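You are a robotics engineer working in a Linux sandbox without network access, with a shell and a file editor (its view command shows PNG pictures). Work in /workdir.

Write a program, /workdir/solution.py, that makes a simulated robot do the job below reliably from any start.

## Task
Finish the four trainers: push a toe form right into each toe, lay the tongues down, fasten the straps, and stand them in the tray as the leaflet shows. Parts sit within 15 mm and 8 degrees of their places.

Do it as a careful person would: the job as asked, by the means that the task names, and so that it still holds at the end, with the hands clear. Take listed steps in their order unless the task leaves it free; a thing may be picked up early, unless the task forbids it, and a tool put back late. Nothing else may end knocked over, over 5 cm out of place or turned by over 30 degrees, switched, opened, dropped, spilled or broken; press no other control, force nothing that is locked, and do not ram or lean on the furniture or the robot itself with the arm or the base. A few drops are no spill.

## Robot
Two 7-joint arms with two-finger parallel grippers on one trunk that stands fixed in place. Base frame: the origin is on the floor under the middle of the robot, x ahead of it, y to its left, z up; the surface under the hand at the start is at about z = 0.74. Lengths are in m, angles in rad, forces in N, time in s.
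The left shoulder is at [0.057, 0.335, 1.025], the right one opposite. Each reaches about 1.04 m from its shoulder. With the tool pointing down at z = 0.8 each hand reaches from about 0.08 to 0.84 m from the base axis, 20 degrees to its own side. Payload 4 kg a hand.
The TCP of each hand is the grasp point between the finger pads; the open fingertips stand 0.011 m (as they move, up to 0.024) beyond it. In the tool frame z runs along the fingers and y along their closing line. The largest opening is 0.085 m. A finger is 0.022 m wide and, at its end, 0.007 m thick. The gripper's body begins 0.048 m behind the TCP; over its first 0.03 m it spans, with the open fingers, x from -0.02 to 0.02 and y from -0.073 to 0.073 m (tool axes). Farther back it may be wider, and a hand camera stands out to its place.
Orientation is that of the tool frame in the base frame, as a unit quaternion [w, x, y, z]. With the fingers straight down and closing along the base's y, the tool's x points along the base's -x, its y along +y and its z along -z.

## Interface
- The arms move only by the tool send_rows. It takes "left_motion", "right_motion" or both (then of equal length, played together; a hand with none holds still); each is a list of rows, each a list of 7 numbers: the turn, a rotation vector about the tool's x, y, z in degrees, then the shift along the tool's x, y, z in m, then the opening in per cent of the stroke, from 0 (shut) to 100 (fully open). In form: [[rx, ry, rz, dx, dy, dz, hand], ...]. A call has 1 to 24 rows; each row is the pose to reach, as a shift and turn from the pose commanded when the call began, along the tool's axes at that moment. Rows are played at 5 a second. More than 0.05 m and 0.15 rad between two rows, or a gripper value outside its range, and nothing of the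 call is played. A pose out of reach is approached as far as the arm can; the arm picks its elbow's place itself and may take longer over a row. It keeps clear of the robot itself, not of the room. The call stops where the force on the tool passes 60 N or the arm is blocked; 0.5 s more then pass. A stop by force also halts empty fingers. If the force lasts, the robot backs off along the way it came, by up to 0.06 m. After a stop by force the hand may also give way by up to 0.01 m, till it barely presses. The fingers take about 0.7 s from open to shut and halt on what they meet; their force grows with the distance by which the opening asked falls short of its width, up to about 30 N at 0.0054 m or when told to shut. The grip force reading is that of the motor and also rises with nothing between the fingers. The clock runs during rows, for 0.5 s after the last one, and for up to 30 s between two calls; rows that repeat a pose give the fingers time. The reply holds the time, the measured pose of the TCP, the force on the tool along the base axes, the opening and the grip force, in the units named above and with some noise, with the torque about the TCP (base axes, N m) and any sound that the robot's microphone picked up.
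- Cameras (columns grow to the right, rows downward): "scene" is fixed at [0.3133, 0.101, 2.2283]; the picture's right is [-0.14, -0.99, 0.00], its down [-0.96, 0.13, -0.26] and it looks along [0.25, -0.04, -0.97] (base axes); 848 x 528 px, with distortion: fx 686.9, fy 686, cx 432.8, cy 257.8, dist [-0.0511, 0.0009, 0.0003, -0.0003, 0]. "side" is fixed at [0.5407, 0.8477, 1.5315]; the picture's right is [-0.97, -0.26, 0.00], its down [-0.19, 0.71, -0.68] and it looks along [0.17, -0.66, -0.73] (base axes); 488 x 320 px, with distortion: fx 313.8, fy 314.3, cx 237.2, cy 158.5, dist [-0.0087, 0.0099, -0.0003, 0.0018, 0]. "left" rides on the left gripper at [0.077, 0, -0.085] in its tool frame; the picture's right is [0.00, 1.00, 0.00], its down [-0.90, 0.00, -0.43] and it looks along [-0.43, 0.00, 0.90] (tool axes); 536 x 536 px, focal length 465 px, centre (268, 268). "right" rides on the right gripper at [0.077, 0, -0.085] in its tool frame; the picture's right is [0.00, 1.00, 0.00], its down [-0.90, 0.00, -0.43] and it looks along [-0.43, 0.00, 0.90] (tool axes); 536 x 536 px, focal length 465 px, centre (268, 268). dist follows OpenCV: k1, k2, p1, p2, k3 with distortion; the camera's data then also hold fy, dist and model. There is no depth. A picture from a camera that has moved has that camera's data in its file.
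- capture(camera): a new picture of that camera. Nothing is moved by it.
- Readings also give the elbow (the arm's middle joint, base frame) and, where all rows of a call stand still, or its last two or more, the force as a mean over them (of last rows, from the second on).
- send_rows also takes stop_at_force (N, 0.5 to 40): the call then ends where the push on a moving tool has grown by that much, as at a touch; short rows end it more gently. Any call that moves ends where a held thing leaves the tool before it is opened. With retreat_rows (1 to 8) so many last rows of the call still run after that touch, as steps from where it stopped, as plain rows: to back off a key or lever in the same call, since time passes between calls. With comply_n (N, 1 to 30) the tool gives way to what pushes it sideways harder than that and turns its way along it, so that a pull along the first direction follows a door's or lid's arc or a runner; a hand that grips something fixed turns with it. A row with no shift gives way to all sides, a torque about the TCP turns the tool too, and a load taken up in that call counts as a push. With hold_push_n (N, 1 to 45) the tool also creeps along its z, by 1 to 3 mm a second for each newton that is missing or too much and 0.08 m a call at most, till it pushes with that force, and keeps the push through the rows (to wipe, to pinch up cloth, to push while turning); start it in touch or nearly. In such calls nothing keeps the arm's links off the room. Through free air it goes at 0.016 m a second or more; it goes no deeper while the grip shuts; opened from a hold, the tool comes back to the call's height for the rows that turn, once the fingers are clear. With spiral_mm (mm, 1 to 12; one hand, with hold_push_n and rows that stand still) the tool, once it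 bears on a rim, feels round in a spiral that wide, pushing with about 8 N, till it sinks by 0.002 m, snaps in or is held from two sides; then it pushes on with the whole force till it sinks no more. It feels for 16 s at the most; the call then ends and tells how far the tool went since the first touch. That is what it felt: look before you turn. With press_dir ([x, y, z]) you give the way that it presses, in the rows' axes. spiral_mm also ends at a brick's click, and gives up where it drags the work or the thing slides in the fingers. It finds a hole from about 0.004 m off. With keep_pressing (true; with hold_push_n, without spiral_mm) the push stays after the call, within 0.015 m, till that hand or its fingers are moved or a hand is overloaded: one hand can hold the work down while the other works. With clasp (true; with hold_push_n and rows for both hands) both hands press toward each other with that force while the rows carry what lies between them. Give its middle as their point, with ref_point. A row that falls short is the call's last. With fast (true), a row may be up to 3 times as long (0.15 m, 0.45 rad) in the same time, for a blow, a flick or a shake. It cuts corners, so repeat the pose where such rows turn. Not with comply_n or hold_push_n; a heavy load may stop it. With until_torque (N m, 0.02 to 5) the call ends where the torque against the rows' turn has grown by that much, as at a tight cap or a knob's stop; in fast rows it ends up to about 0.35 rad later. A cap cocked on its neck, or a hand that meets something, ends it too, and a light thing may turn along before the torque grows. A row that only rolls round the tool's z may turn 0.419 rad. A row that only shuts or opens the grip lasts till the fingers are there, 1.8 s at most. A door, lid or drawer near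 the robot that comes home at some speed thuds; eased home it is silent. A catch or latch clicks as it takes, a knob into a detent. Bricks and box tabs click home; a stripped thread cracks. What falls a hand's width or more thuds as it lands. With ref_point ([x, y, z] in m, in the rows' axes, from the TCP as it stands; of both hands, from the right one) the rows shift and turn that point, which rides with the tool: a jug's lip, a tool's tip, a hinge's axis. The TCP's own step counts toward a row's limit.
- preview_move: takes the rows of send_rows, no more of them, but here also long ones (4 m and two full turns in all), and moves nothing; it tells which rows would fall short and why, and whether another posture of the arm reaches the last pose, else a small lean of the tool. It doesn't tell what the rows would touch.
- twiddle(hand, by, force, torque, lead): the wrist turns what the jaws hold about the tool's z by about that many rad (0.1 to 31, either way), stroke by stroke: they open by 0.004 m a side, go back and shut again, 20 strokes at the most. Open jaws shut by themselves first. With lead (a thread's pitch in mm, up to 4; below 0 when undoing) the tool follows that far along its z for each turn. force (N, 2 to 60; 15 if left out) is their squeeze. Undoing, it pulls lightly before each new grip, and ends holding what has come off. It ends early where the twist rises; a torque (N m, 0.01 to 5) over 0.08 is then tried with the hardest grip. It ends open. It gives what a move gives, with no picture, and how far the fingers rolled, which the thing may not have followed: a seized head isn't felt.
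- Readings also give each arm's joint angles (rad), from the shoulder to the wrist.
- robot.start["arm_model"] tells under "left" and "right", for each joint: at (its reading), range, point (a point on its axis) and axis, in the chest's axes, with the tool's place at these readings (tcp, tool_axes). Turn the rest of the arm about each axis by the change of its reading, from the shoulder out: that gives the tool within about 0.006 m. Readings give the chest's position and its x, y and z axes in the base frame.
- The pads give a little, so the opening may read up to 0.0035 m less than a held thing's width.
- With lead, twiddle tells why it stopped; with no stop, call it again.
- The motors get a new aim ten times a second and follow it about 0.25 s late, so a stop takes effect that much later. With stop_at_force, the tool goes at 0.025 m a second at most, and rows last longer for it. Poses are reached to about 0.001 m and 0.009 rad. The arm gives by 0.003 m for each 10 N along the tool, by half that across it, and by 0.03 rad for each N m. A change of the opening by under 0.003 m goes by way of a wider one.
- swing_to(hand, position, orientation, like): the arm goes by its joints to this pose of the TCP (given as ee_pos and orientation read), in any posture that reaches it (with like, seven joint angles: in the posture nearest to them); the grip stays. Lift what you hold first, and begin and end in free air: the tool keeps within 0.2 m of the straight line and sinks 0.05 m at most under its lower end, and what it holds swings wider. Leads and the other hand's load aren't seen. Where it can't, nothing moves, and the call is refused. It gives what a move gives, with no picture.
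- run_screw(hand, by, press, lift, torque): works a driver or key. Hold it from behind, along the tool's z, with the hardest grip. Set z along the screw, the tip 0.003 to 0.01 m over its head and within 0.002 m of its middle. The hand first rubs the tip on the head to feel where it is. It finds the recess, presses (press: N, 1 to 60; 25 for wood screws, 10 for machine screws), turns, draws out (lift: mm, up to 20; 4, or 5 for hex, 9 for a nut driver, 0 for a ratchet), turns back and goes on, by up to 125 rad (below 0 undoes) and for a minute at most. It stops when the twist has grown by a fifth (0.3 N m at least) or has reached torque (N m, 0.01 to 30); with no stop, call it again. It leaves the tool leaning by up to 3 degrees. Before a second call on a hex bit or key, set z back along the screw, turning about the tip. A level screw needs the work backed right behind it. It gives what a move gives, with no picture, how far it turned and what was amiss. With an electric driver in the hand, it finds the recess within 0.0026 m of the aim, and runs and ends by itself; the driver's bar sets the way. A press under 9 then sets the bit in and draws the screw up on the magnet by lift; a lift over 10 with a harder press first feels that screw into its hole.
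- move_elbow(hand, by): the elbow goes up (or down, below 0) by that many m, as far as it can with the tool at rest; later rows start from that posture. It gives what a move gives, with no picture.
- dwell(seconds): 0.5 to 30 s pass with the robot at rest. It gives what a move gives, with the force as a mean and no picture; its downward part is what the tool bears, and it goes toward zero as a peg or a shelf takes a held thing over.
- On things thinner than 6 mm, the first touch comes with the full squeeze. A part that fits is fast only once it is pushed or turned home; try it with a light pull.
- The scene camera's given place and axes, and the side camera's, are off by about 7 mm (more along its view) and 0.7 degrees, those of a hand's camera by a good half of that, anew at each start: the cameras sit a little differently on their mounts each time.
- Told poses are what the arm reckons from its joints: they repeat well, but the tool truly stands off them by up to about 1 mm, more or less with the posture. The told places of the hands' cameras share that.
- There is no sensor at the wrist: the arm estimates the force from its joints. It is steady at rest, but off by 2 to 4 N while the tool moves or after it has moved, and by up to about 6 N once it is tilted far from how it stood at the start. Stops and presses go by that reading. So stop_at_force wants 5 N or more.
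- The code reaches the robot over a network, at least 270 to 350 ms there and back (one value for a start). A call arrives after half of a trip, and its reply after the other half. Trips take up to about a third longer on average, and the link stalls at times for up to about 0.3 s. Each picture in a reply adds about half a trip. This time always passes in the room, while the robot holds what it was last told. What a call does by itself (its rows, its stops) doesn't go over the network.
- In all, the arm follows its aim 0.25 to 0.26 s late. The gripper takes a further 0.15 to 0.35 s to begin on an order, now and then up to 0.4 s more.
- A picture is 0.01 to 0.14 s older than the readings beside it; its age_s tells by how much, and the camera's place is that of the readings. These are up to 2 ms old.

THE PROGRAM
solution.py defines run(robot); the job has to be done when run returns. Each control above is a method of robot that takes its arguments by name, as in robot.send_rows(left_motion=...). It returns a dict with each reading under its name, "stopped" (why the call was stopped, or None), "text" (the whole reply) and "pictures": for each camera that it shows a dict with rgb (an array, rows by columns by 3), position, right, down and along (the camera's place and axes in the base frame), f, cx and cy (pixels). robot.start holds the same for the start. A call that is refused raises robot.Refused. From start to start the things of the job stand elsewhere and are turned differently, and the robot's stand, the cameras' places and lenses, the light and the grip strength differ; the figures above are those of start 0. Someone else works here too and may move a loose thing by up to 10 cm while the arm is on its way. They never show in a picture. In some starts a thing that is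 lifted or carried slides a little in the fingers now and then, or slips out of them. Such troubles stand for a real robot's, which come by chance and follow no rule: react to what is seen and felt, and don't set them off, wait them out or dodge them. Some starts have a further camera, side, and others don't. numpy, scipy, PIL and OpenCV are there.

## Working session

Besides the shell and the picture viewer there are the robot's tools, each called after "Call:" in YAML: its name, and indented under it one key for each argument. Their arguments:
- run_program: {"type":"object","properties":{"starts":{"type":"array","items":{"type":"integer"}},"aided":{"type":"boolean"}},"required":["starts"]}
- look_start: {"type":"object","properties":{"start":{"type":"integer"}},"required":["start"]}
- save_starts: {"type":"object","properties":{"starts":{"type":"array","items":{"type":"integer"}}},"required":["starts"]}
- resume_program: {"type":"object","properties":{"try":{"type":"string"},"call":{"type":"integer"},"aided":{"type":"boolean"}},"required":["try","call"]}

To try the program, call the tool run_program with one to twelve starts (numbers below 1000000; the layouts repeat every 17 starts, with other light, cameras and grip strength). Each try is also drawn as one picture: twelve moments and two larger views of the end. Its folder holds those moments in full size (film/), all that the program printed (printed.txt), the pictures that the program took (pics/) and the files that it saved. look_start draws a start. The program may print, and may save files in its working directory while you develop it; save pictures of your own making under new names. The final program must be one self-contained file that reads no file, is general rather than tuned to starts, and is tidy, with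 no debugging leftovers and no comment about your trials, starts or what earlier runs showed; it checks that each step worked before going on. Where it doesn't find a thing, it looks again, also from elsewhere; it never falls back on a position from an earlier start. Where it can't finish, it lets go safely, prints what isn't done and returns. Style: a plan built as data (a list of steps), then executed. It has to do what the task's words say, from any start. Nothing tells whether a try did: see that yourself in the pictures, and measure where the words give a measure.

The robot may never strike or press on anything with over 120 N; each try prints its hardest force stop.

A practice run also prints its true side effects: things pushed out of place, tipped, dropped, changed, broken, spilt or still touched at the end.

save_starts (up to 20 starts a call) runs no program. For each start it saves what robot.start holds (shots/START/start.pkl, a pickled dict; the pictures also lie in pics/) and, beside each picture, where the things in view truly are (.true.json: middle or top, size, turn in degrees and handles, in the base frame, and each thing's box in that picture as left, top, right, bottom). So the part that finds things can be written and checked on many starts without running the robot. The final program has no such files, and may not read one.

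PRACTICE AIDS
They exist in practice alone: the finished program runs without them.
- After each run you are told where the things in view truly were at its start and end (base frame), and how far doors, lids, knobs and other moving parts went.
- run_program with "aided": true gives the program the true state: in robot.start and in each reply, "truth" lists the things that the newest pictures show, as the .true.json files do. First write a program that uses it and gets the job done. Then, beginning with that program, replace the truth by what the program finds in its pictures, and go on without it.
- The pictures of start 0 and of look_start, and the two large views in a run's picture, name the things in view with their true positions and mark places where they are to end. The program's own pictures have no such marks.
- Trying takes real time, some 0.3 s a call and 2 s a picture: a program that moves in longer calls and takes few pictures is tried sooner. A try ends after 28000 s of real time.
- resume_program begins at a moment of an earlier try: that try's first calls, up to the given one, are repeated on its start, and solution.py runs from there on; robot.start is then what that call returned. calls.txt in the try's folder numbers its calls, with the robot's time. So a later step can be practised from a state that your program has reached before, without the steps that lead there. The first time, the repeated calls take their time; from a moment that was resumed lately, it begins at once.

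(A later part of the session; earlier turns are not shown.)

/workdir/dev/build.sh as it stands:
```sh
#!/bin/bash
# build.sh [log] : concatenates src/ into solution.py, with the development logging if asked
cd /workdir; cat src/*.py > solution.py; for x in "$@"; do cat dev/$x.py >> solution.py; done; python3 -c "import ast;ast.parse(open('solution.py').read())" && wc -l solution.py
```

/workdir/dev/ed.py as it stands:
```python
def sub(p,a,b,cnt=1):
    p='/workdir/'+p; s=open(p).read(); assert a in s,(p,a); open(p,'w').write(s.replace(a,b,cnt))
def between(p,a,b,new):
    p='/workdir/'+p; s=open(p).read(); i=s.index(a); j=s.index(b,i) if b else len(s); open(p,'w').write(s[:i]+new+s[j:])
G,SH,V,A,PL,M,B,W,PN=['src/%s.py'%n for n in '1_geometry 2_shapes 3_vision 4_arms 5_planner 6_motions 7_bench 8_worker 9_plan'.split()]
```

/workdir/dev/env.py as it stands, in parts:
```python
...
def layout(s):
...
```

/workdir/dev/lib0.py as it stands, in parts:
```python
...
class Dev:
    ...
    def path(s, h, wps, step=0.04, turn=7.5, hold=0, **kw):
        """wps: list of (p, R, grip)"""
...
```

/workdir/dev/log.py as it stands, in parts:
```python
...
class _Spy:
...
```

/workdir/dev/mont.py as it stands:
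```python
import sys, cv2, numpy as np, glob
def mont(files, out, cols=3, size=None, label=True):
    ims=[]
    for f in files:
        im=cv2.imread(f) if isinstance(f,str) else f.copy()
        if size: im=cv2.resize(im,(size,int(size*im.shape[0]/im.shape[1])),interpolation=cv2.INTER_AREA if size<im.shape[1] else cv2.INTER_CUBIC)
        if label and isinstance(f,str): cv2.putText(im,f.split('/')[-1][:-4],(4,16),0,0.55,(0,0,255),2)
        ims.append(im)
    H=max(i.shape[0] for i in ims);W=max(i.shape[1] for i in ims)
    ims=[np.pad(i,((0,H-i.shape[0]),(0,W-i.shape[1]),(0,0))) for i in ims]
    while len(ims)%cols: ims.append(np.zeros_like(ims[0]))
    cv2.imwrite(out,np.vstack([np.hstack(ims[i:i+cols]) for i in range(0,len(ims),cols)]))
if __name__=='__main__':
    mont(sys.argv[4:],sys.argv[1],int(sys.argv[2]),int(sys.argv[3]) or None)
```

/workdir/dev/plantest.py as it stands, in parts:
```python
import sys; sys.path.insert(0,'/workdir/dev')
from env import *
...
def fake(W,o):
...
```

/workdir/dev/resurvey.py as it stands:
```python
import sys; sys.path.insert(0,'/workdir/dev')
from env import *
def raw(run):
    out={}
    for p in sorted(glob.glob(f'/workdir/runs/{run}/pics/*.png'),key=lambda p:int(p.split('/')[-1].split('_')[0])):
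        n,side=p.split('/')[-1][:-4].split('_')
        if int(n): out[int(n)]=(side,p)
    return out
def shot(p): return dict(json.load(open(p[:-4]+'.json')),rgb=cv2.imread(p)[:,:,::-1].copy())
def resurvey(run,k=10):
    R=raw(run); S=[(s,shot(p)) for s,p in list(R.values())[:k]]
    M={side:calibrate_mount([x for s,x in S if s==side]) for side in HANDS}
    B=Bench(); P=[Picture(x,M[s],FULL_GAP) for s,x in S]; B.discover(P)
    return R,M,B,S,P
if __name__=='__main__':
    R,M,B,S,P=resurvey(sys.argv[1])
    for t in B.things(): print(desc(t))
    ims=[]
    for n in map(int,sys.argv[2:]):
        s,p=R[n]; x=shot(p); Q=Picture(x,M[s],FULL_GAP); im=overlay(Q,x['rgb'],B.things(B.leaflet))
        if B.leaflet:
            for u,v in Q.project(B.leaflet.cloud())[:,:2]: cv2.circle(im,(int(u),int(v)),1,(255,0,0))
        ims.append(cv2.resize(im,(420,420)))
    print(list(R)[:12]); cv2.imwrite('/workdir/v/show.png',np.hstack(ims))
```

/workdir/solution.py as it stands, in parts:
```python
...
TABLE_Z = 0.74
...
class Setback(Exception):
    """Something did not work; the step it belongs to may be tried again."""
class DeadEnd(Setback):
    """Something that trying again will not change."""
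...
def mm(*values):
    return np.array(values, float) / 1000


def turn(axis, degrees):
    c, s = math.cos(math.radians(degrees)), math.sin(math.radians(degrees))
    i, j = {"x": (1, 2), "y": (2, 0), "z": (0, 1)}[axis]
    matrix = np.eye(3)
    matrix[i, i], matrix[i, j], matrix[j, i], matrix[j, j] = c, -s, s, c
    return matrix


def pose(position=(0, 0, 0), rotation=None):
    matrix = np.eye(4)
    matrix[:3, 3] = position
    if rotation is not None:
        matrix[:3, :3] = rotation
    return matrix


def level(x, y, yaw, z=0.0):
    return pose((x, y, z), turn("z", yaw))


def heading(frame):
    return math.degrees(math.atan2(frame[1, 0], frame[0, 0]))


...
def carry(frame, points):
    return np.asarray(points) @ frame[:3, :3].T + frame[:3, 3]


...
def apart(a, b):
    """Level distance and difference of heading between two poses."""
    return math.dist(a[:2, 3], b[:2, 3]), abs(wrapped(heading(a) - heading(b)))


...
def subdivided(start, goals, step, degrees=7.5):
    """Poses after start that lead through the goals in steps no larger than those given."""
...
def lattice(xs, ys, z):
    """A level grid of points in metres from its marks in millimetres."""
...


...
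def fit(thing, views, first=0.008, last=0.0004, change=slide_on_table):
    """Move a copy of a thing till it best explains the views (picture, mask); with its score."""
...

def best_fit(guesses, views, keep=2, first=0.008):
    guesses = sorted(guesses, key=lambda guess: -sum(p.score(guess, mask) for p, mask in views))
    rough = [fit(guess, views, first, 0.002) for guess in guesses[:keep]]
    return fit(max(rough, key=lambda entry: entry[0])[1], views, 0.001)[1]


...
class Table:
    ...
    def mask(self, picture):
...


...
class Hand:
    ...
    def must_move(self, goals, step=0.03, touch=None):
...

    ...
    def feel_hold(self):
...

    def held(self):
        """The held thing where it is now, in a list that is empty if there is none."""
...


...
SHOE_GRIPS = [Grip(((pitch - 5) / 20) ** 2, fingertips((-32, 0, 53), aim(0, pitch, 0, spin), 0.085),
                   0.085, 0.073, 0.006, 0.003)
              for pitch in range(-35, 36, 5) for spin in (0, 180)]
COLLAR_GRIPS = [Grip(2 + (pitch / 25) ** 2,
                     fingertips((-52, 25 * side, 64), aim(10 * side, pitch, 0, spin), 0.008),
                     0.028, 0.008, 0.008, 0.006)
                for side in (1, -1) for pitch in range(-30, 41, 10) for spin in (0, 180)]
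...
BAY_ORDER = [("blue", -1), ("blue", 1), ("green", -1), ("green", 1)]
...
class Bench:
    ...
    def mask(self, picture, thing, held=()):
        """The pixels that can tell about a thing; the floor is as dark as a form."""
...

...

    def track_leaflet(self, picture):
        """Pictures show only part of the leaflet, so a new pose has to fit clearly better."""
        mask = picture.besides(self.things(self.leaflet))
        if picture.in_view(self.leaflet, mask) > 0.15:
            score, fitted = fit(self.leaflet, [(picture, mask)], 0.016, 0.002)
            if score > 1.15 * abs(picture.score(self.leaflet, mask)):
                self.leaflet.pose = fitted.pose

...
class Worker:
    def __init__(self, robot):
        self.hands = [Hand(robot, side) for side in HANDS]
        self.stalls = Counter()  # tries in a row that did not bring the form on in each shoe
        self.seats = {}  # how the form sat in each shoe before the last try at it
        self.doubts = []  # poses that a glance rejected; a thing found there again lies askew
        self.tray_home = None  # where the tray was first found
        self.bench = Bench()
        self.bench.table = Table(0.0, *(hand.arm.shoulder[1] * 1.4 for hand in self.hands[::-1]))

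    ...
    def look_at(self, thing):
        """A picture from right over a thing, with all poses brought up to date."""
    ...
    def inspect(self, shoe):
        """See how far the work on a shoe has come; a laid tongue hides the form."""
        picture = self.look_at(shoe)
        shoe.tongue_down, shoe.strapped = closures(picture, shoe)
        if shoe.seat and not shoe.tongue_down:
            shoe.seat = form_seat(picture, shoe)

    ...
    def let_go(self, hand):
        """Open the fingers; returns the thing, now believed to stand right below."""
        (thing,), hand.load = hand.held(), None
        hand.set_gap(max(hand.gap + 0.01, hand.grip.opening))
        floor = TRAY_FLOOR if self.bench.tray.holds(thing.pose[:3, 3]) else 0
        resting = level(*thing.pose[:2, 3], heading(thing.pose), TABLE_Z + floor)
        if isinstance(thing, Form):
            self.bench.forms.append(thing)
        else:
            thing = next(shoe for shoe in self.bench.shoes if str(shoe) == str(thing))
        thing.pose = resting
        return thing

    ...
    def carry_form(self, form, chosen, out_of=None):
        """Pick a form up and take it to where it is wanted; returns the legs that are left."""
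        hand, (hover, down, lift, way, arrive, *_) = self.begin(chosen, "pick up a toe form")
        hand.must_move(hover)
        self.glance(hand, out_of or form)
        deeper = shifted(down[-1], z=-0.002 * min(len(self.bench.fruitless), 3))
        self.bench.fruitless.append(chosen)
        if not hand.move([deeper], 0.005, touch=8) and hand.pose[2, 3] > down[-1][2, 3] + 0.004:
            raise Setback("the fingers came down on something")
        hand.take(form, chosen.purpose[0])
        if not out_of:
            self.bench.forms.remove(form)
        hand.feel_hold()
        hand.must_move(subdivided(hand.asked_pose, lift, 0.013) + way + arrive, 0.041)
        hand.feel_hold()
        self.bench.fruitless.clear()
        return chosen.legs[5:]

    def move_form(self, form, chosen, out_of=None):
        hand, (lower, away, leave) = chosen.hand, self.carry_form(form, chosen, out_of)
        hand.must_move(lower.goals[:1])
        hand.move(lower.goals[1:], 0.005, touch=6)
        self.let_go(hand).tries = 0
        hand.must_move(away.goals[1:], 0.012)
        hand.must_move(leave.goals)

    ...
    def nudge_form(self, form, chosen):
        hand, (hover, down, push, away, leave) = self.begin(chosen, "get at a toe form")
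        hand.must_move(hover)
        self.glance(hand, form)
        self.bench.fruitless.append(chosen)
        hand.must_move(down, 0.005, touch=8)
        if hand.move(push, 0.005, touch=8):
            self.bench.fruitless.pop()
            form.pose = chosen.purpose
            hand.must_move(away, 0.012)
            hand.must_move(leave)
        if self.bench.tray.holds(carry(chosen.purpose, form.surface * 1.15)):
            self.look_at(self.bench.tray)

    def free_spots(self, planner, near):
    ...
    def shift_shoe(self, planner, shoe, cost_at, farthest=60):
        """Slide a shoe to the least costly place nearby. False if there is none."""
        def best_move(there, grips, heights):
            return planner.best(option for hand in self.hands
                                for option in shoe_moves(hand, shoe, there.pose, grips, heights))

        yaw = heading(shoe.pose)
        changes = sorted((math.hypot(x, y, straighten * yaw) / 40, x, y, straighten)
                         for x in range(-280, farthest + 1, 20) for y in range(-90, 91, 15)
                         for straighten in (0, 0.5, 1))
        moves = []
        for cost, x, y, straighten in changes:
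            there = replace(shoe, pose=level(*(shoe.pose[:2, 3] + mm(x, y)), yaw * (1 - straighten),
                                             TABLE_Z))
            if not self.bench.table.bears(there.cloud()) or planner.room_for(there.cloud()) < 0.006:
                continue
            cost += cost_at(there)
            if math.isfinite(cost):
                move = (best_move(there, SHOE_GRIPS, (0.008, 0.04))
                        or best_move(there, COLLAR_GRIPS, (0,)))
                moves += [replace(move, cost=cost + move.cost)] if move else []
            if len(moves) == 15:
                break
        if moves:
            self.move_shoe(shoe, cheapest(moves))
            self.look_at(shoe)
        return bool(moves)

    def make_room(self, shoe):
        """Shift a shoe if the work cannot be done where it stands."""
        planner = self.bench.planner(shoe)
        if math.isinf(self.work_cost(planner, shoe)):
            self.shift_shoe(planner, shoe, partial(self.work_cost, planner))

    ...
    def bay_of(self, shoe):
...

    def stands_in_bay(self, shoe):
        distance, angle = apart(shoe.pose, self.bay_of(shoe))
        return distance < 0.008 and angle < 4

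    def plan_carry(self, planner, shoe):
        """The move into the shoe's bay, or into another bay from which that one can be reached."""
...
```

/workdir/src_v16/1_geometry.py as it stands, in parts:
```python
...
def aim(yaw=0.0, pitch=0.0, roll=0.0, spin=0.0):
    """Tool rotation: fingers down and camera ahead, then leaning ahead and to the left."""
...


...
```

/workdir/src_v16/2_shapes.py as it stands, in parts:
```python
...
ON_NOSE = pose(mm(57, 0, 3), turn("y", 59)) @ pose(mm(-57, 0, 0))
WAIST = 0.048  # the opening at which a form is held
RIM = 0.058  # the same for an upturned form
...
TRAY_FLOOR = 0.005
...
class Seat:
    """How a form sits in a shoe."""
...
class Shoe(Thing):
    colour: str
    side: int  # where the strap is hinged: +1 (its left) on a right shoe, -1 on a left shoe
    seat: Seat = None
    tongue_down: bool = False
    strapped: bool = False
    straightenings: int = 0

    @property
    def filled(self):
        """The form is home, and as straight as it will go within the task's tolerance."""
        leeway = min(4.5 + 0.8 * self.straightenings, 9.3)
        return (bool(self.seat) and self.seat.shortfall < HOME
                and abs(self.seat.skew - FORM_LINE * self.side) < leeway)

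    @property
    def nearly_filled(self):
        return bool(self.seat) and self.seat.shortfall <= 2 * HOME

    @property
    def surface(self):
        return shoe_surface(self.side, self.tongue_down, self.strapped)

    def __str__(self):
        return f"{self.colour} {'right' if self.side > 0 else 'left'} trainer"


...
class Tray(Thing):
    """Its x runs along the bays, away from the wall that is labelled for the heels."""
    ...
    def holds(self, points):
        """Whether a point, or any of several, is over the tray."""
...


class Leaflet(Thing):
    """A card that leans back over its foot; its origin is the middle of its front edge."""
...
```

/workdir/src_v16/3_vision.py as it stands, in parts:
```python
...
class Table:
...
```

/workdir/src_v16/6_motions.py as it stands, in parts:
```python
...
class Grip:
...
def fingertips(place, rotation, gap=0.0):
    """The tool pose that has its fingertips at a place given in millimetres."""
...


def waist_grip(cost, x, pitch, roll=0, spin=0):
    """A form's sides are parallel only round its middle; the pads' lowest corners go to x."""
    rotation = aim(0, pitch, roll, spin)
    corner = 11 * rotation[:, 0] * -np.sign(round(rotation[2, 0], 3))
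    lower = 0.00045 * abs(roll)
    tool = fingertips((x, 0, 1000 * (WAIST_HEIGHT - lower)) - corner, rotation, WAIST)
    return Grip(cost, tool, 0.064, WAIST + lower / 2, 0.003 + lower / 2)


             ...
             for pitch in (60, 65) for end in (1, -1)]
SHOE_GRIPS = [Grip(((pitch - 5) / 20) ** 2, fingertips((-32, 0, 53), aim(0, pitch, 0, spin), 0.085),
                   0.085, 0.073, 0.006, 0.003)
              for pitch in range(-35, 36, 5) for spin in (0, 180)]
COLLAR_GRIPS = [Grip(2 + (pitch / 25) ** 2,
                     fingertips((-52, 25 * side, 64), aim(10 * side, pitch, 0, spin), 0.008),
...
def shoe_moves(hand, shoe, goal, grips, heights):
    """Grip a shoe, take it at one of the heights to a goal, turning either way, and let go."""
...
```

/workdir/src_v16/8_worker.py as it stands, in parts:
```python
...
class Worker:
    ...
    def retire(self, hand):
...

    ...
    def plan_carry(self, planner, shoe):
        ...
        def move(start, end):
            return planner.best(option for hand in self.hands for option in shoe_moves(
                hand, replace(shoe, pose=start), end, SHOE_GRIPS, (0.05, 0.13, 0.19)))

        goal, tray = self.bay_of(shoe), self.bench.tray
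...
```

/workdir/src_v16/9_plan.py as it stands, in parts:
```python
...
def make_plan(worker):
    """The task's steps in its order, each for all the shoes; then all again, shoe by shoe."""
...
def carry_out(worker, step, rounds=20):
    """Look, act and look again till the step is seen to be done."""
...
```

```bash
cd /workdir; grep -n "^ON_\|^UPTURN\|^HOME" -B1 -A1 src/2_shapes.py | head -20; cat > /tmp/e.py <<'EOF'
import sys; sys.path.insert(0,'/workdir/dev')
from ed import *
sub(SH,'''WAIST = 0.048''','''# Other ways for a shoe to be than flat: with an edge on the tray's wall, or hanging from its form.
LEANING = [pose(mm(0, 11 * side, 7), turn("x", 14 * side)) for side in (1, -1)]
HANGING = [pose(mm(-70, 0, 175), turn("y", dip)) @ pose(mm(45, 0, -91)) for dip in (0, 15, 30, 45)]
WAIST = 0.048''')
sub(SH,'''    @property
    def nearly_filled(self):''','''    @property
    def leans(self):
        return self.pose[2, 2] < 0.99

    @property
    def nearly_filled(self):''')
sub(V,'''def best_fit(''','''def other_stance(shoe, stances, picture, mask):
    """A copy of a flat shoe in the stance that explains the picture clearly better, if one does."""
    (flat, _), *others = (fit(replace(shoe, pose=shoe.pose @ stance), [(picture, mask)], 0.008, 0.001)
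                          for stance in (pose(), *stances))
    score, best = max(others, key=lambda entry: entry[0])
    return best if score > 1.08 * max(flat, 0) else None


def best_fit(''')
sub(V,'''    (flat, _), *others = (fit(replace(shoe, pose=shoe.pose @ stance), [(picture, mask)], 0.008, 0.001)
''','''    (flat, _), *others = (fit(replace(shoe, pose=shoe.pose @ stance), [(picture, mask)], last=0.001)
''')
sub(B,'''    def track_leaflet(''','''    def resting(self, place, yaw):
        """The pose of a thing that stands flat under a place, on the table or in the tray."""
        return level(*place[:2], yaw, TABLE_Z + TRAY_FLOOR * self.tray.holds(place))

    def track_lean(self, picture, shoe):
        """See whether a shoe stands flat or has one edge up on the tray's wall."""
        if shoe.leans or self.tray.holds(carry(shoe.pose, lattice((-90, 0, 90), (-60, 60), 0))):
            shoe.pose = self.resting(carry(shoe.pose, mm(0, 0, 45)), heading(shoe.pose))
            if leaning := other_stance(shoe, LEANING, picture, self.mask(picture, shoe)):
                shoe.pose = leaning.pose
            else:
                shoe.pose = fit(shoe, [(picture, self.mask(picture, shoe))], 0.002)[1].pose

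    def track_leaflet(''')
sub(W,'''        floor = TRAY_FLOOR if self.bench.tray.holds(thing.pose[:3, 3]) else 0
        resting = level(*thing.pose[:2, 3], heading(thing.pose), TABLE_Z + floor)
''','''        resting = self.bench.resting(thing.pose[:3, 3], heading(thing.pose))
''')
sub(W,'''        picture = self.look_at(shoe)
        shoe.tongue_down, shoe.strapped = closures''','''        self.unseen[shoe] += 1
        if self.unseen[shoe] % 4 == 0:
            raise DeadEnd(f"the {shoe} is not to be found on its sole")
        picture = self.look_at(shoe)
        del self.unseen[shoe]
        self.bench.track_lean(picture, shoe)
        shoe.tongue_down, shoe.strapped = closures''')
sub(W,'''        self.doubts = []  #''','''        self.unseen = Counter()  # looks in a row that did not find each shoe
        self.doubts = []  #''')
sub(W,'''        hand.feel_hold()
        hand.must_move(subdivided(hand.asked_pose, lift, 0.013) + way + arrive, 0.041)
''','''        hand.feel_hold()
        if out_of:
            self.draw_out(hand, lift, out_of)
            lift = []
        hand.must_move(subdivided(hand.asked_pose, lift, 0.013) + way + arrive, 0.041)
''')
sub(W,'''    def move_form(self''','''    def draw_out(self, hand, lift, shoe):
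        """Lift the held form out of a shoe and see that the shoe stays behind."""
        hand.must_move(lift, 0.013)
        picture = hand.picture()
        if other_stance(shoe, HANGING, picture, self.bench.mask(picture, shoe, hand.held())):
            raise Setback(f"the {shoe} came up with the form")

    def move_form(self''')
sub(W,'''        """Shift a shoe if the work cannot be done where it stands."""
        planner = self.bench.planner(shoe)
        if math.isinf(''','''        """Shift a shoe if the work cannot be done where it stands."""
        planner = self.bench.planner(shoe)
        if shoe.leans or math.isinf(''')
sub(W,'''                move = (best_move(there, SHOE_GRIPS, (0.008, 0.04))
                        or best_move(there, COLLAR_GRIPS, (0,)))''','''                move = (best_move(there, SHOE_GRIPS, (0.03 if shoe.leans else 0.008, 0.04))
                        or best_move(there, COLLAR_GRIPS, (0.03 if shoe.leans else 0,)))''')
sub(W,"return distance < 0.008 and angle < 4","return distance < 0.008 and angle < 4 and not shoe.leans")
sub(W,'''        self.look_at(self.bench.tray)
        if any(form.crowds''','''        if self.unseen:
            raise DeadEnd("a fallen trainer may lie in the way")
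        self.look_at(self.bench.tray)
        if any(form.crowds''')
EOF
python3 /tmp/e.py; cat > dev/leanplan.py <<'EOF'
import sys; sys.path.insert(0,'/workdir/dev')
from plantest import *
from multiprocessing import Pool
def one(s):
    R,shoes,forms,tray,table=layout(s); W=Worker(R); B=W.bench; B.table,B.shoes,B.forms,B.tray=table,shoes,[],tray; out=[]
    o=[]; fake(W,o)
    for sh in sorted(shoes,key=lambda x:apart(x.pose,tray.pose))[:2]:
        keep=sh.pose; side=1 if sh.pose[1,3]>0 else -1
        sh.pose=level(tray.pose[0,3]-0.02,tray.pose[1,3]+side*0.256,3,TABLE_Z)@LEANING[side>0]; t=time.time()
        W.make_room(sh); out.append(f'{o} {time.time()-t:.0f}s'); o.clear(); sh.pose=keep
    for sh in shoes: sh.pose=W.bay_of(sh); sh.tongue_down=sh.strapped=True; sh.seat=Seat(0)
    for k,(c,sd) in enumerate(BAY_ORDER):
        sh=next(x for x in shoes if (x.colour,x.side)==(c,sd))
        if k in (0,3):
            sh.pose=W.bay_of(sh)@level(0,0.007*(1 if k==0 else -1),0)@LEANING[k==3]
            m=W.plan_carry(B.planner(sh),sh); out.append(f'{k}:'+(f'{m.cost:.1f}' if m else 'NONE')); sh.pose=W.bay_of(sh)
    return s,out
with Pool(2) as p:
    for r in p.imap(one,(12,13,7,15,8,0)): print(*r,flush=True)
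EOF
export OMP_NUM_THREADS=1 OPENBLAS_NUM_THREADS=1; time timeout 150 python3 dev/leanplan.py; dev/build.sh; awk 'length>100' solution.py; cat dev/log.py | head -70
```

```text
27-# Other ways for a form to lie than on its base; from its nose it settles on its base.
28:UPTURN = pose(mm(2.5, 0, 32), turn("y", 11) @ turn("x", 180))
29:UPTURNED_BULK = carry(UPTURN, np.vstack([FORM_SHELL, skin(*(arch[::10] for arch in FORM_ARCHES))]))
30:ON_SIDE = pose(mm(0, 20, 0), turn("x", 90))
31:ON_NOSE = pose(mm(57, 0, 3), turn("y", 59)) @ pose(mm(-57, 0, 0))
32-WAIST = 0.048  # the opening at which a form is held
--
37-FORM_LINE = 1.5  # mm toward a shoe's inner side at which a form lies straight in the toe
38:HOME = 4.5  # mm short of the toe within which a form counts as pushed right in
39-TRAY_HALF = mm(131, 212)
12 ["['Ml1.6[73,30,h35]'] 4s", "['Mr1.6[73,30,h35]'] 4s", '0:NONE', '3:NONE']
13 ["['Ml1.6[73,30,h35]'] 5s", "['Mr1.7[73,36,h35]'] 5s", '0:NONE', '3:NONE']
7 ["['Ml1.6[73,30,h35]'] 4s", "['Mr1.6[73,30,h35]'] 4s", '0:NONE', '3:NONE']
15 ["['Mr1.6[73,30,h35]'] 4s", "['Ml1.6[73,30,h35]'] 4s", '0:NONE', '3:NONE']
8 ["['Mr1.7[73,30,h35]'] 4s", "['Ml1.6[73,30,h35]'] 4s", '0:NONE', '3:NONE']
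0 ["['Mr1.6[73,30,h35]'] 4s", "['Ml1.6[73,30,h35]'] 4s", '0:NONE', '3:NONE']
2506 solution.py


# ======================= development logging (not part of the solution) =======================
import pickle as _pk, copy as _cp, time as _tm, traceback as _tb, sys as _sys
class _Spy:
    def __init__(s, r): s.r = r; s.start = r.start; s.Refused = r.Refused; s.n = 0; s.t = 0; s.truth = []; s.prev = {}; s.worker = None; s.hold = (None,); s.setbacks = 0
    def __getattr__(s, name):
        f = getattr(s.r, name)
        def call(**kw):
            s.n += 1
            try: rep = f(**kw)
            except s.r.Refused as e:
                print(f'   #{s.n} REFUSED {name} {e}'); raise
            s.t = rep.get('t', s.t)
            if rep.get('truth'): s.truth = rep['truth']; s.watch()
            odd = [l for l in rep['text'].split('\n') if l and not l.startswith(('left_', 'right_', 'chest', 't:', 'stops so')) and 'joints allow' not in l]
            if name != 'capture' and (odd or rep['stopped']):
                h = kw.get('hand') or ('left' if 'left_motion' in kw else 'right')
                print(f'   #{s.n} {name}', ' | '.join(odd)[:260], rep[h + '_contact_force'])
            if name != 'capture' and s.worker and s.truth and hasattr(s.worker, 'bench'):
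                try: s.detail(name, kw, rep)
                except Exception as e: print('LOG', repr(e))
            if name == 'capture':
                w = s.worker; h = [h for h in w.hands if h.side == kw['camera']][0]
                stack = [f.name for f in _tb.extract_stack()][::-1]
                tag = '<'.join(n for n in stack[1:stack.index('run')] if n not in ('capture', 'picture', 'call', 'show', 'wrapper', '<listcomp>', '<genexpr>'))
                dump = lambda t: (type(t).__name__, {k: v for k, v in vars(t).items() if k != 'seat'})
                _pk.dump(dict(tag=tag, t=s.t, shot={k: v for k, v in rep['pictures'][h.side].items() if k != 'rgb'}, side=h.side, mount=h.mount, gap=h.gap, load=dump(h.load) if h.load else None, things=[dump(t) for t in w.bench.things()], truth=s.truth), open(f'cap_{s.n:03d}.pkl', 'wb'))
            return rep
        return call
    def detail(s, name, kw, rep):
        side = kw.get('hand') or ('left' if 'left_motion' in kw else 'right'); h = [h for h in s.worker.hands if h.side == side][0]
        w, x, y, z = rep[side + '_orientation']; T = pose(rep[side + '_ee_pos'], Rotation.from_quat((x, y, z, w)).as_matrix())
        stack = [f for f in _tb.extract_stack() if hasattr(Worker, f.name) or f.name == '_run']
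        out = f'#{s.n} t{s.t:.0f} {stack[-1].name}:{stack[-1].lineno} {side[0]} {np.round(T[:3,3],3)} g{1000*rep[side + "_finger_gap"]:.1f} F{rep[side + "_contact_force"]}'
        near = sorted((t for t in s.truth if 'yaw' in t and t['name'] != 'pair tray'), key=lambda t: math.dist(t['centre'], T[:3, 3]))
        if h.load:
            want = 'toe form' if isinstance(h.load, Form) else str(h.load); P = T @ h.load.pose
            t = [t for t in near if t['name'] == want]
            if t:
                t = t[0]; off = np.round(1000 * carry(inverse(P), t['centre']) - (0, 0, 20 if want == 'toe form' else 53)); tilt = t['tilt'] - math.degrees(math.acos(min(1, P[2, 2])))
                out += f' inhand {off} dtilt {tilt:.0f} dyaw {wrapped(t["yaw"] + 90 - heading(P)):.0f}'
                key = np.r_[off, tilt / 2]
                if s.hold[0] is not h.load: s.hold = (h.load, np.zeros(4))
                if np.abs(key - s.hold[1]).max() > 4: print('      INHAND', out); s.hold = (h.load, key)
        shoe = [t for t in near if t['name'].endswith('trainer')]
        if shoe and math.dist(shoe[0]['centre'], T[:3, 3]) < 0.16:
            k = [k for k in s.worker.bench.shoes if str(k) == shoe[0]['name']]
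            if k: out += ' | ' + s.about(k[0])
        open('detail.txt', 'a').write(out + '\n')
    def watch(s):
        k = 0
        for t in s.truth:
            if 'yaw' not in t: continue
            key = t['name']
            if key == 'toe form':
                key += str(k); k += 1
                if sum(u['name'] == 'toe form' for u in s.truth) < 4: continue
            p = np.array(t['centre']); q = s.prev.get(key); s.prev[key] = p
            if q is not None and np.linalg.norm(p - q) > 0.006 and q[2] < 0.80 and p[2] < 0.80 and not any(h.load and math.dist(h.pose[:3, 3], q) < 0.07 for h in s.worker.hands):
                print(f'      #{s.n} TRUE MOVE {key} {q} -> {p} yaw {t["yaw"]} tilt {t["tilt"]}')
    def about(s, thing):
        name = {'form': 'toe form', 'tray': 'pair tray'}.get(str(thing), str(thing))
        out = f'{thing} ({thing.pose[0,3]:.3f},{thing.pose[1,3]:.3f},{heading(thing.pose):.0f})'
        ts = [t for t in s.truth if t['name'] == name]
        if not ts: return out
        t = min(ts, key=lambda t: math.dist(t['centre'][:2], thing.pose[:2, 3])); T = level(*t['centre'][:2], t['yaw'] + 90, 0.74)
        out += ' err(%.1f,%.1f,%.1f) z%.3f tilt%s' % (*(thing.pose[:2, 3] - T[:2, 3]) * 1000, wrapped(heading(thing.pose) - heading(T)), t['foot_top_z'][0], t['tilt'])
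        if isinstance(thing, Shoe):
            out += ' T/S ' + str([k['now'] for part in ('tongue', 'strap') for k in s.truth if k['name'] == name[:-7] + part])
real	0m28.562s
user	0m52.869s
sys	0m0.175s
```

```bash
cd /workdir; cat > /tmp/e.py <<'EOF'
import sys; sys.path.insert(0,'/workdir/dev')
from ed import *
between(M,'SHOE_GRIPS = ','COLLAR_GRIPS = ','''SHOE_GRIPS = shoe_grips(0)
ASKEW_GRIPS = [grip for roll in (0, 6, -6, 12, -12) for grip in shoe_grips(roll)]  # if it leans
''')
sub(M,'def waist_grip(','''def shoe_grips(roll):
    return [Grip(((pitch - 5) / 20) ** 2 + abs(roll) / 3,
                 fingertips((-32, 0, 53), aim(0, pitch, roll, spin), 0.085),
                 0.085, 0.073, 0.006, 0.003 + abs(roll) / 4000)
            for pitch in range(-35, 36, 5) for spin in (0, 180)]


def waist_grip(''')
sub(W,'''            return planner.best(option for hand in self.hands for option in shoe_moves(
                hand, replace(shoe, pose=start), end, SHOE_GRIPS, (0.05, 0.13, 0.19)))
''','''            there = replace(shoe, pose=start)
            return planner.best(option for hand in self.hands for option in shoe_moves(
                hand, there, end, ASKEW_GRIPS if there.leans else SHOE_GRIPS, (0.05, 0.13, 0.19)))
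''')
EOF
python3 /tmp/e.py; sed -i "s/f'{m.cost:.1f}'/f'{m.cost:.1f} roll{math.degrees(math.asin(m.purpose[0].tool[1,2])):.0f} to{apart(m.purpose[1],W.bay_of(sh))[0]:.2f}'/" dev/leanplan.py; export OMP_NUM_THREADS=1 OPENBLAS_NUM_THREADS=1; time timeout 150 python3 dev/leanplan.py; sed -n 1,42p src/6_motions.py; grep -n "def room_for" -B2 -A75 src/5_planner.py | cut -d- -f2-
```

```text
12 ["['Ml1.6[73,30,h35]'] 6s", "['Mr1.6[73,30,h35]'] 5s", '0:3.6 roll-6 to0.00', '3:3.7 roll6 to0.00']
13 ["['Ml1.6[73,30,h35]'] 5s", "['Mr1.7[73,36,h35]'] 5s", '0:3.6 roll-6 to0.00', '3:3.7 roll6 to0.00']
7 ["['Ml1.6[73,30,h35]'] 5s", "['Mr1.6[73,30,h35]'] 5s", '0:4.3 roll-6 to0.00', '3:4.0 roll6 to0.00']
15 ["['Mr1.6[73,30,h35]'] 5s", "['Ml1.6[73,30,h35]'] 5s", '0:4.0 roll-6 to0.00', '3:3.9 roll6 to0.00']
8 ["['Mr1.7[73,30,h35]'] 5s", "['Ml1.6[73,30,h35]'] 5s", '0:3.6 roll-6 to0.00', '3:3.7 roll6 to0.00']
0 ["['Mr1.6[73,30,h35]'] 5s", "['Ml1.6[73,30,h35]'] 5s", '0:3.6 roll-6 to0.00', '3:3.7 roll6 to0.00']
# --------------------------------------------------------------------- families of motions

@dataclass
class Grip:
    cost: float
    tool: np.ndarray  # in the thing's frame
    opening: float
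    width: float
    squeeze: float  # by how much less than that width the fingers are asked for
    leeway: float = 0.011


def fingertips(place, rotation, gap=0.0):
    """The tool pose that has its fingertips at a place given in millimetres."""
    return pose(mm(*place) - finger_reach(gap) * rotation[:, 2], rotation)


def shoe_grips(roll):
    return [Grip(((pitch - 5) / 20) ** 2 + abs(roll) / 3,
                 fingertips((-32, 0, 53), aim(0, pitch, roll, spin), 0.085),
                 0.085, 0.073, 0.006, 0.003 + abs(roll) / 4000)
            for pitch in range(-35, 36, 5) for spin in (0, 180)]


def waist_grip(cost, x, pitch, roll=0, spin=0):
    """A form's sides are parallel only round its middle; the pads' lowest corners go to x."""
    rotation = aim(0, pitch, roll, spin)
    corner = 11 * rotation[:, 0] * -np.sign(round(rotation[2, 0], 3))
    lower = 0.00045 * abs(roll)
    tool = fingertips((x, 0, 1000 * (WAIST_HEIGHT - lower)) - corner, rotation, WAIST)
    return Grip(cost, tool, 0.064, WAIST + lower / 2, 0.003 + lower / 2)


def rim_grip(cost, pitch, spin=0):
    """An upturned form is held by its rim, where that is widest."""
    lean = math.sin(math.radians(pitch))
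    tool = fingertips((5 + 2 * lean, 0, 16 + 18 * lean ** 2), aim(0, pitch, 0, spin), RIM)
    return Grip(cost, tool, 0.076, RIM, 0.004)


def wall_grip(cost, side, pitch, lean, spin):
    """Where one side of an upturned form is hemmed in, the other is pinched."""
        return min(points[..., 1].min() - self.right, self.left - points[..., 1].max())

69:    def room_for(self, points):
        nearest = self.tree.query(points.reshape(-1, 3), distance_upper_bound=0.02)[0].min()
        return min(nearest - 0.003, self.wall_room(points), AMPLE_ROOM)

    def room(self, tools, leg):
        tools = np.array(tools)
        boxes, outline = hand_shape(leg.gap)

        def swept(points):
            return points @ tools[:, :3, :3].swapaxes(1, 2) + tools[:, None, :3, 3]

        points = swept(outline)
        low, high = points.min((0, 1)) - AMPLE_ROOM, points.max((0, 1)) + AMPLE_ROOM
        if points[..., 2].min() < TABLE_Z + 0.001 or self.wall_room(points) < LEAST_ROOM:
            return 0
        if leg.work and distance_to_boxes(tools, boxes[3:] - STRAP_GIVE, leg.work.cloud()) == 0:
            return 0
        near = self.cloud[np.all((self.cloud > low) & (self.cloud < high), 1)]
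        room = min(self.wall_room(points), distance_to_boxes(tools, boxes, near))
        if leg.load and room >= LEAST_ROOM:
            room = min(room, self.room_for(swept(leg.load.cloud()[::2])))
        return room

    def raised(self, hand, tool, leg):
        """The pose, lifted over everything on the table and kept well off the walls."""
        points = carry(tool, np.vstack([hand_shape(leg.gap)[1]]
                                       + ([leg.load.cloud()] if leg.load else [])))
        aside = (max(0, self.right + 0.03 - points[:, 1].min())
                 + min(0, self.left - 0.03 - points[:, 1].max()))
        rise = max(0, SAFE_Z - points[:, 2].min())
        return hand.arm.drawn_in(shifted(tool, 0, aside, rise), 0.012)

    def forearm_is_clear(self, joints):
        forearm = np.linspace(joints[..., 5, :], joints[..., 3, :], 9)[:5]
        clear = forearm[..., 2] > SAFE_Z + 0.01
        clear[~clear] = np.isinf(self.tree.query(forearm[~clear], distance_upper_bound=0.052)[0])
        return clear.all(0)

    def strain(self, arm, trails):
        """How unwelcome each trail of joint angles is; infinite where the arm would not fit."""
        joints = arm.forward(trails.reshape(-1, 7))[1].reshape(*trails.shape, 3)
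        ys = joints[:, :, [3, 5], 1]
        wall = np.minimum(ys - self.right, self.left - ys).min((1, 2)) - 0.058
        slack = np.minimum(trails - arm.low, arm.high - trails).min(1)
        fastest = np.abs(np.diff(trails, axis=1)).max((1, 2), initial=0)
        cost = (4 * (np.maximum(0, 0.45 - slack) ** 2).sum(1) + 3 * ramp(wall, 0.04, 0) ** 2
                + 10 * np.maximum(0, fastest - 0.25)
                + (trails ** 2).mean(1) @ (0.03, 0, 0.1, 0, 0.15, 0, 0.03))
        from_idle_hand = joints[:, :, 5] - (arm.shoulder * (1, -1, 1) + REST_OFFSET)
        fits = ((wall > 0) & (slack.min(1) > 0.06) & (joints[:, :, 3, 2].min(1) > SAFE_Z + 0.05)
                & (np.linalg.norm(from_idle_hand[..., :2], axis=2).min(1) > 0.15)
                & self.forearm_is_clear(joints).all(1))
        return np.where(fits, cost, np.inf)

    def posture_for(self, hand, entry, path):
        """The best posture in which to begin a path, with its cost."""
        trails = hand.arm.follow(hand.arm.postures(entry), path)
        if not len(trails):
            return math.inf, None
        costs = self.strain(hand.arm, trails)
        choice = (costs + 0.02 * ((trails[:, 0] - hand.angles) ** 2).sum(1)).argmin()
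        return costs[choice], trails[choice, 0]

    def swing_is_clear(self, hand, posture):
        """Whether the joints can turn evenly to a posture, even if the tool sags on the way."""
        trail = np.linspace(hand.angles, posture, 32)[1:]
        tools = hand.arm.forward(trail)[0]
        tools[:, 2, 3] -= 0.025
        return (self.room(tools, Leg([], hand.gap)) > LEAST_ROOM
                and np.isfinite(self.strain(hand.arm, trail[None, 5:])[0]))

    def rough_cost(self, motion):
        """The cost as far as the given poses alone tell it."""
        arm = motion.hand.arm
        if (not all(arm.reaches(goal) for leg in motion.legs for goal in leg.goals)
                or any(map(motion.resembles, self.fruitless))):
real	0m34.008s
user	0m59.478s
sys	0m0.179s
```

```bash
cd /workdir; tail -32 dev/log.py | cut -c1-220; cat > /tmp/g.py <<'EOF'
import sys; sys.path.insert(0,'/workdir/dev')
from resurvey import *
from multiprocessing import Pool
def one(run):
    R,M,B,S,P=resurvey(run)
    return dict(M={k:v.tolist() for k,v in M.items()},table={k:float(v) for k,v in vars(B.table).items()},tray=B.tray.pose.tolist(),leaflet=B.leaflet.pose.tolist(),shoes=[(s.pose.tolist(),s.colour,s.side) for s in B.shoes])
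with Pool(2) as p: a,b=p.map(one,['053_start199','053_start200'])
print(heading(np.array(a['tray'])),heading(np.array(b['tray'])))
open('/workdir/dev/x10.py','w').write(f'''
_A={a!r}
_B={b!r}
def run(robot):
    spy=_Spy(robot); W=Worker(spy); spy.worker=W; B=W.bench; D=_A if 1440<robot.start["t"]<1470 else _B
    for h in W.hands: h.mount=np.array(D["M"][h.side])
    B.table=Table(**D["table"]); B.tray=Tray(np.array(D["tray"])); B.leaflet=Leaflet(np.array(D["leaflet"])); W.tray_home=B.tray.pose
    B.shoes=[Shoe(np.array(p),c,s,Seat(0)) for p,c,s in D["shoes"]]
    if D is _A:
        for s in B.shoes: s.pose=W.bay_of(s); s.tongue_down=s.strapped=True
    for step in make_plan(W)[:16]:
        if ("bay" in step.words and "blue" in step.words) if D is _A else step.words=="toe form in the blue left trainer":
            print("STEP",step.words,carry_out(W,step,5 if D is _A else 9))
    for h in W.hands: W.retire(h)
''')
EOF
export OMP_NUM_THREADS=1 OPENBLAS_NUM_THREADS=1; python3 /tmp/g.py; dev/build.sh log x10; tail -1 runs/053_start199/calls.txt
```

```text
                if f['name'] == 'toe form' and math.dist(f['centre'], t['centre']) < 0.075:
                    out += f" form {np.round(carry(inverse(T), f['centre']) * 1000)} t{f['tilt']} y{wrapped(f['yaw'] - t['yaw']):.0f}"
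        return out
def _wrap(name, spy):
    f = getattr(Worker, name)
    def show(a):
        if isinstance(a, Motion):
            R = a.legs[0].goals[-1]; g = a.purpose[0] if isinstance(a.purpose, tuple) else a.purpose
            pred = f' -> ({g[0,3]:.3f},{g[1,3]:.3f},{heading(g):.0f})' if isinstance(g, np.ndarray) else ''
            return pred + f'[{a.hand.side} cost {a.cost:.1f} at {np.round(R[:3,3],3)} yaw {heading(R):.0f} tilt {math.degrees(math.acos(-R[2,2])):.0f} roll {math.degrees(math.asin(R[2,1])):.0f}]'
        return getattr(a, 'side', None) if isinstance(a, Hand) else getattr(a, '__name__', str(a))
    def wrapper(self, *a, **k):
        if name not in ('look_at', 'inspect'): print(f'#{spy.n} t{spy.t:.0f} {name}', *[show(x) for x in a if not isinstance(x, np.ndarray)])
        r = f(self, *a, **k)
        if name == 'look_at': print(f'  #{spy.n} saw', spy.about(a[0]))
        if name == 'inspect': print('       state', *(('None', 0) if not a[0].seat else (a[0].seat.lie, 0) if a[0].seat.lie != 'flat' else (a[0].seat.shortfall, a[0].seat.skew)), int(a[0].tongue_down), int(a[0].strapped)
        if name == 'recover':
            spy.setbacks = spy.setbacks + 1
            if spy.setbacks > 24: raise RuntimeError('too many setbacks')
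        return r
    setattr(Worker, name, wrapper)
_run = run
def run(robot):
    spy = _Spy(robot); init = Worker.__init__
    def spied(self, r): spy.worker = self; init(self, r)
    Worker.__init__ = spied
    for n in ('look_at', 'inspect', 'move_form', 'insert_form', 'put_back', 'nudge_form', 'put_form_in', 'stroke', 'ease_form', 'move_shoe', 'search', 'recover', 'read_label', 'right_shoe', 'extract_form'):
        if hasattr(Worker, n): _wrap(n, spy)
    try: _run(spy)
    except Exception: print(_tb.format_exc())
    print('END', spy.n, 'calls', spy.t, 's; cpu', round(_tm.process_time()))
    print('\n' * 2490)
3.8062054786599506 0.0
2630 solution.py
639 1452.5 s swing_to
```

```bash
cd /workdir; sed -i 's/^def run(robot):/def _run(robot):/; s/spy=_Spy(robot); W=Worker(spy); spy.worker=W;/W=Worker(robot);/' dev/x10.py; dev/build.sh log x10
```

```text
2630 solution.py
```

Call:
resume_program:
  try: "053_start199"
  call: 639
  aided: true

```text
start 199: the program ran to its end; ended at 1625 s after 81 calls; force stops 0; side effects: none; picture: runs/054_start199/film.png
truly, at the start (base frame, m): pair tray middle [0.648, 0.081, 0.752], turned -86.0 degrees; blue left trainer middle [0.633, 0.384, 0.793], turned -89.0 degrees; toe form middle [0.895, 0.481, 0.76], turned 95.0 degrees; blue right trainer middle [0.655, 0.543, 0.793], turned -81.0 degrees; toe form middle [0.843, 0.291, 0.76], turned 179.0 degrees; green left trainer middle [0.665, -0.417, 0.793], turned -62.0 degrees; toe form middle [0.877, -0.185, 0.76], turned -175.0 degrees; green right trainer middle [0.661, -0.245, 0.793], turned -91.0 degrees; toe form middle [0.851, -0.359, 0.76], turned 174.0 degrees; green right strap end middle [0.666, -0.168, 0.88], turned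 to 68.8 degrees (shut 0.0, open 70.0); green right inner collar middle [0.627, -0.217, 0.812], turned to -0.0 degrees (shut 0.0, open 28.0); green right outer collar middle [0.626, -0.274, 0.812], turned to -0.0 degrees (shut 0.0, open 28.0); green right tongue middle [0.685, -0.247, 0.845], turned to 60.0 degrees (shut 0.0, open 75.0); green right strap middle [0.665, -0.186, 0.824], turned to 86.0 degrees (shut 0.0, open 88.0); blue right strap end middle [0.645, 0.619, 0.88], turned to 68.8 degrees (shut 0.0, open 70.0); green left outer collar middle [0.62, -0.407, 0.812], turned to -0.0 degrees (shut 0.0, open 28.0)
truly, at the end (base frame, m): pair tray middle [0.648, 0.08, 0.752], turned -86.0 degrees; blue left trainer middle [0.636, 0.341, 0.803], turned -90.0 degrees; toe form middle [0.684, 0.554, 0.783], turned -71.0 degrees; blue right trainer middle [0.644, 0.54, 0.793], turned -73.0 degrees; toe form middle [0.679, 0.342, 0.793], turned -99.0 degrees; green left trainer middle [0.65, 0.03, 0.798], turned -89.0 degrees; toe form middle [0.636, 0.036, 0.795], turned -91.0 degrees; green right trainer middle [0.651, -0.073, 0.798], turned -84.0 degrees; toe form middle [0.644, -0.079, 0.794], turned -81.0 degrees; blue left inner collar middle [0.601, 0.321, 0.831], turned to -0.0 degrees (shut 0.0, open 28.0); blue left strap middle [0.638, 0.336, 0.839], turned to -0.0 degrees (shut 0.0, open 88.0); blue left tongue middle [0.631, 0.351, 0.829], turned to -0.0 degrees (shut 0.0, open 75.0); blue left outer collar middle [0.601, 0.375, 0.811], turned to -0.0 degrees (shut 0.0, open 28.0); blue left strap end middle [0.639, 0.377, 0.809], turned to -0.0 degrees (shut 0.0, open 70.0); blue right outer collar middle [0.62, 0.502, 0.812], turned to -0.0 degrees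 (shut 0.0, open 28.0); blue right inner collar middle [0.602, 0.556, 0.812], turned to -0.0 degrees (shut 0.0, open 28.0)
truly, parts that move: green right strap end turns from 0 (shut) to 70 (open) degrees: 68.8 at the start, -0 to 69.8 on the way, -0 at the end; green right inner collar turns from 0 (shut) to 28 (open) degrees: -0 at the start, -0 to 11.8 on the way, -0 at the end; green right outer collar turns from 0 (shut) to 28 (open) degrees: -0 at the start, -0 to 11.2 on the way, -0 at the end; green right tongue turns from 0 (shut) to 75 (open) degrees: 60 at the start, -0 to 61.5 on the way, -0 at the end; green right strap turns from 0 (shut) to 88 (open) degrees: 86 at the start, -0 to 87.2 on the way, -0 at the end; blue right strap end turns from 0 (shut) to 70 (open) degrees: 68.8 at the start, -0 to 69.7 on the way, -0 at the end; green left outer collar turns from 0 (shut) to 28 (open) degrees: -0 at the start, -0 to 17.9 on the way, -0 at the end; blue right inner collar turns from 0 (shut) to 28 (open) degrees: -0 at the start, -0 to 12.6 on the way, -0 at the end
; cpu 38
```

```bash
cd /workdir; grep -v '^$' runs/054_start199/printed.txt | cut -c1-190 | head -70; uptime; ps aux --sort=-%cpu | head -4 | cut -c1-160
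```

```text
#2 t1458 search blue right trainer
blue right trainer in its bay: lost sight of the blue right trainer
#18 t1492 recover
#18 t1492 search blue right trainer
#28 t1512 search blue right trainer
#38 t1533 search blue right trainer
blue right trainer in its bay: lost sight of the blue right trainer
#48 t1553 recover
#48 t1553 search blue right trainer
blue right trainer in its bay: the blue right trainer is nowhere to be seen
#77 t1613 recover
blue right trainer in its bay: the blue right trainer is not to be found on its sole
#77 t1613 recover
STEP blue right trainer in its bay False
  #80 saw blue left trainer (0.645,0.540,19) err(8.9,199.3,19.0) z0.737 tilt20 T/S [-0.0] form [43.  1. 53.] t22 y-9
       state 0 0.0 1 1
blue left trainer in its bay: a fallen trainer may lie in the way
#80 t1620 recover
STEP blue left trainer in its bay False
END 81 calls 1624.4 s; cpu 38
 12:07:36 up 22:03,  0 users,  load average: 0.03, 0.09, 0.13
USER       PID %CPU %MEM    VSZ   RSS TTY      STAT START   TIME COMMAND
root         1  0.6  0.4  70344 17164 ?        S<Ll Dec23   8:27 /process_api --firecracker-init --addr 0.0.0.0:2024 --max-ws-buffer-size 32768 --block-local-co
root     10075  0.4  0.0      0     0 ?        I    Dec23   3:16 [kdamond.0]
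```

```bash
cd /workdir; grep -n "^def " dev/env.py; grep -n "^def load_cap\|^def cap" -A14 dev/env.py | cut -c1-200; ls runs | grep 051 | head -3; ls runs/051_start189 | head -8
```

```text
7:def true_pose(t): return level(t['centre'][0],t['centre'][1],t['yaw']+90,t['foot_top_z'][0])
8:def overlay(P,rgb,things):
18:def layout(s):
30:def caps(run):
39:def rgb_of(d): return cv2.imread(d['png'])[:,:,::-1].copy()
40:def pic_of(d): return Picture(dict(d['shot'],rgb=rgb_of(d)),d['mount'],d['gap'])
41:def worker_at(run,n):
51:def desc(t): return f'{t} ({t.pose[0,3]:.3f},{t.pose[1,3]:.3f},{t.pose[2,3]:.3f},{heading(t.pose):.0f})'
30:def caps(run):
31-    """the captures of a run: dicts with rgb filled in, keyed by call number"""
32-    fs=sorted(glob.glob(f'/workdir/runs/{run}/cap_*.pkl'),key=lambda f:int(f.split('_')[-1][:-4]))
33-    ps=sorted((p for p in glob.glob(f'/workdir/runs/{run}/pics/*.png') if '/000_' not in p),key=lambda p:int(p.split('/')[-1].split('_')[0]))
34-    out={}
35-    for f,p in zip(fs,ps):
36-        d=pickle.load(open(f,'rb')); [v.pop(q,0) for k,v in d['things'] for q in ('filled','shortfall','skew','seat')]; d['png']=p; out[int(f.split('_')[-1][:-4])]=d
37-    assert len(fs)==len(ps),(len(fs),len(ps))
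38-    return out
39-def rgb_of(d): return cv2.imread(d['png'])[:,:,::-1].copy()
40-def pic_of(d): return Picture(dict(d['shot'],rgb=rgb_of(d)),d['mount'],d['gap'])
41-def worker_at(run,n):
42-    d=caps(run)[n]; s=int(run.split('start')[1])%17
43-    R,shoes,forms,tray,table=layout(s); W=Worker(R); B=W.bench; B.table=table
44-    for k,v in d['things']:
051_start189
051_start190
051_start191
calls.txt
cap_004.pkl
cap_006.pkl
cap_008.pkl
cap_010.pkl
cap_012.pkl
cap_015.pkl
cap_017.pkl
```

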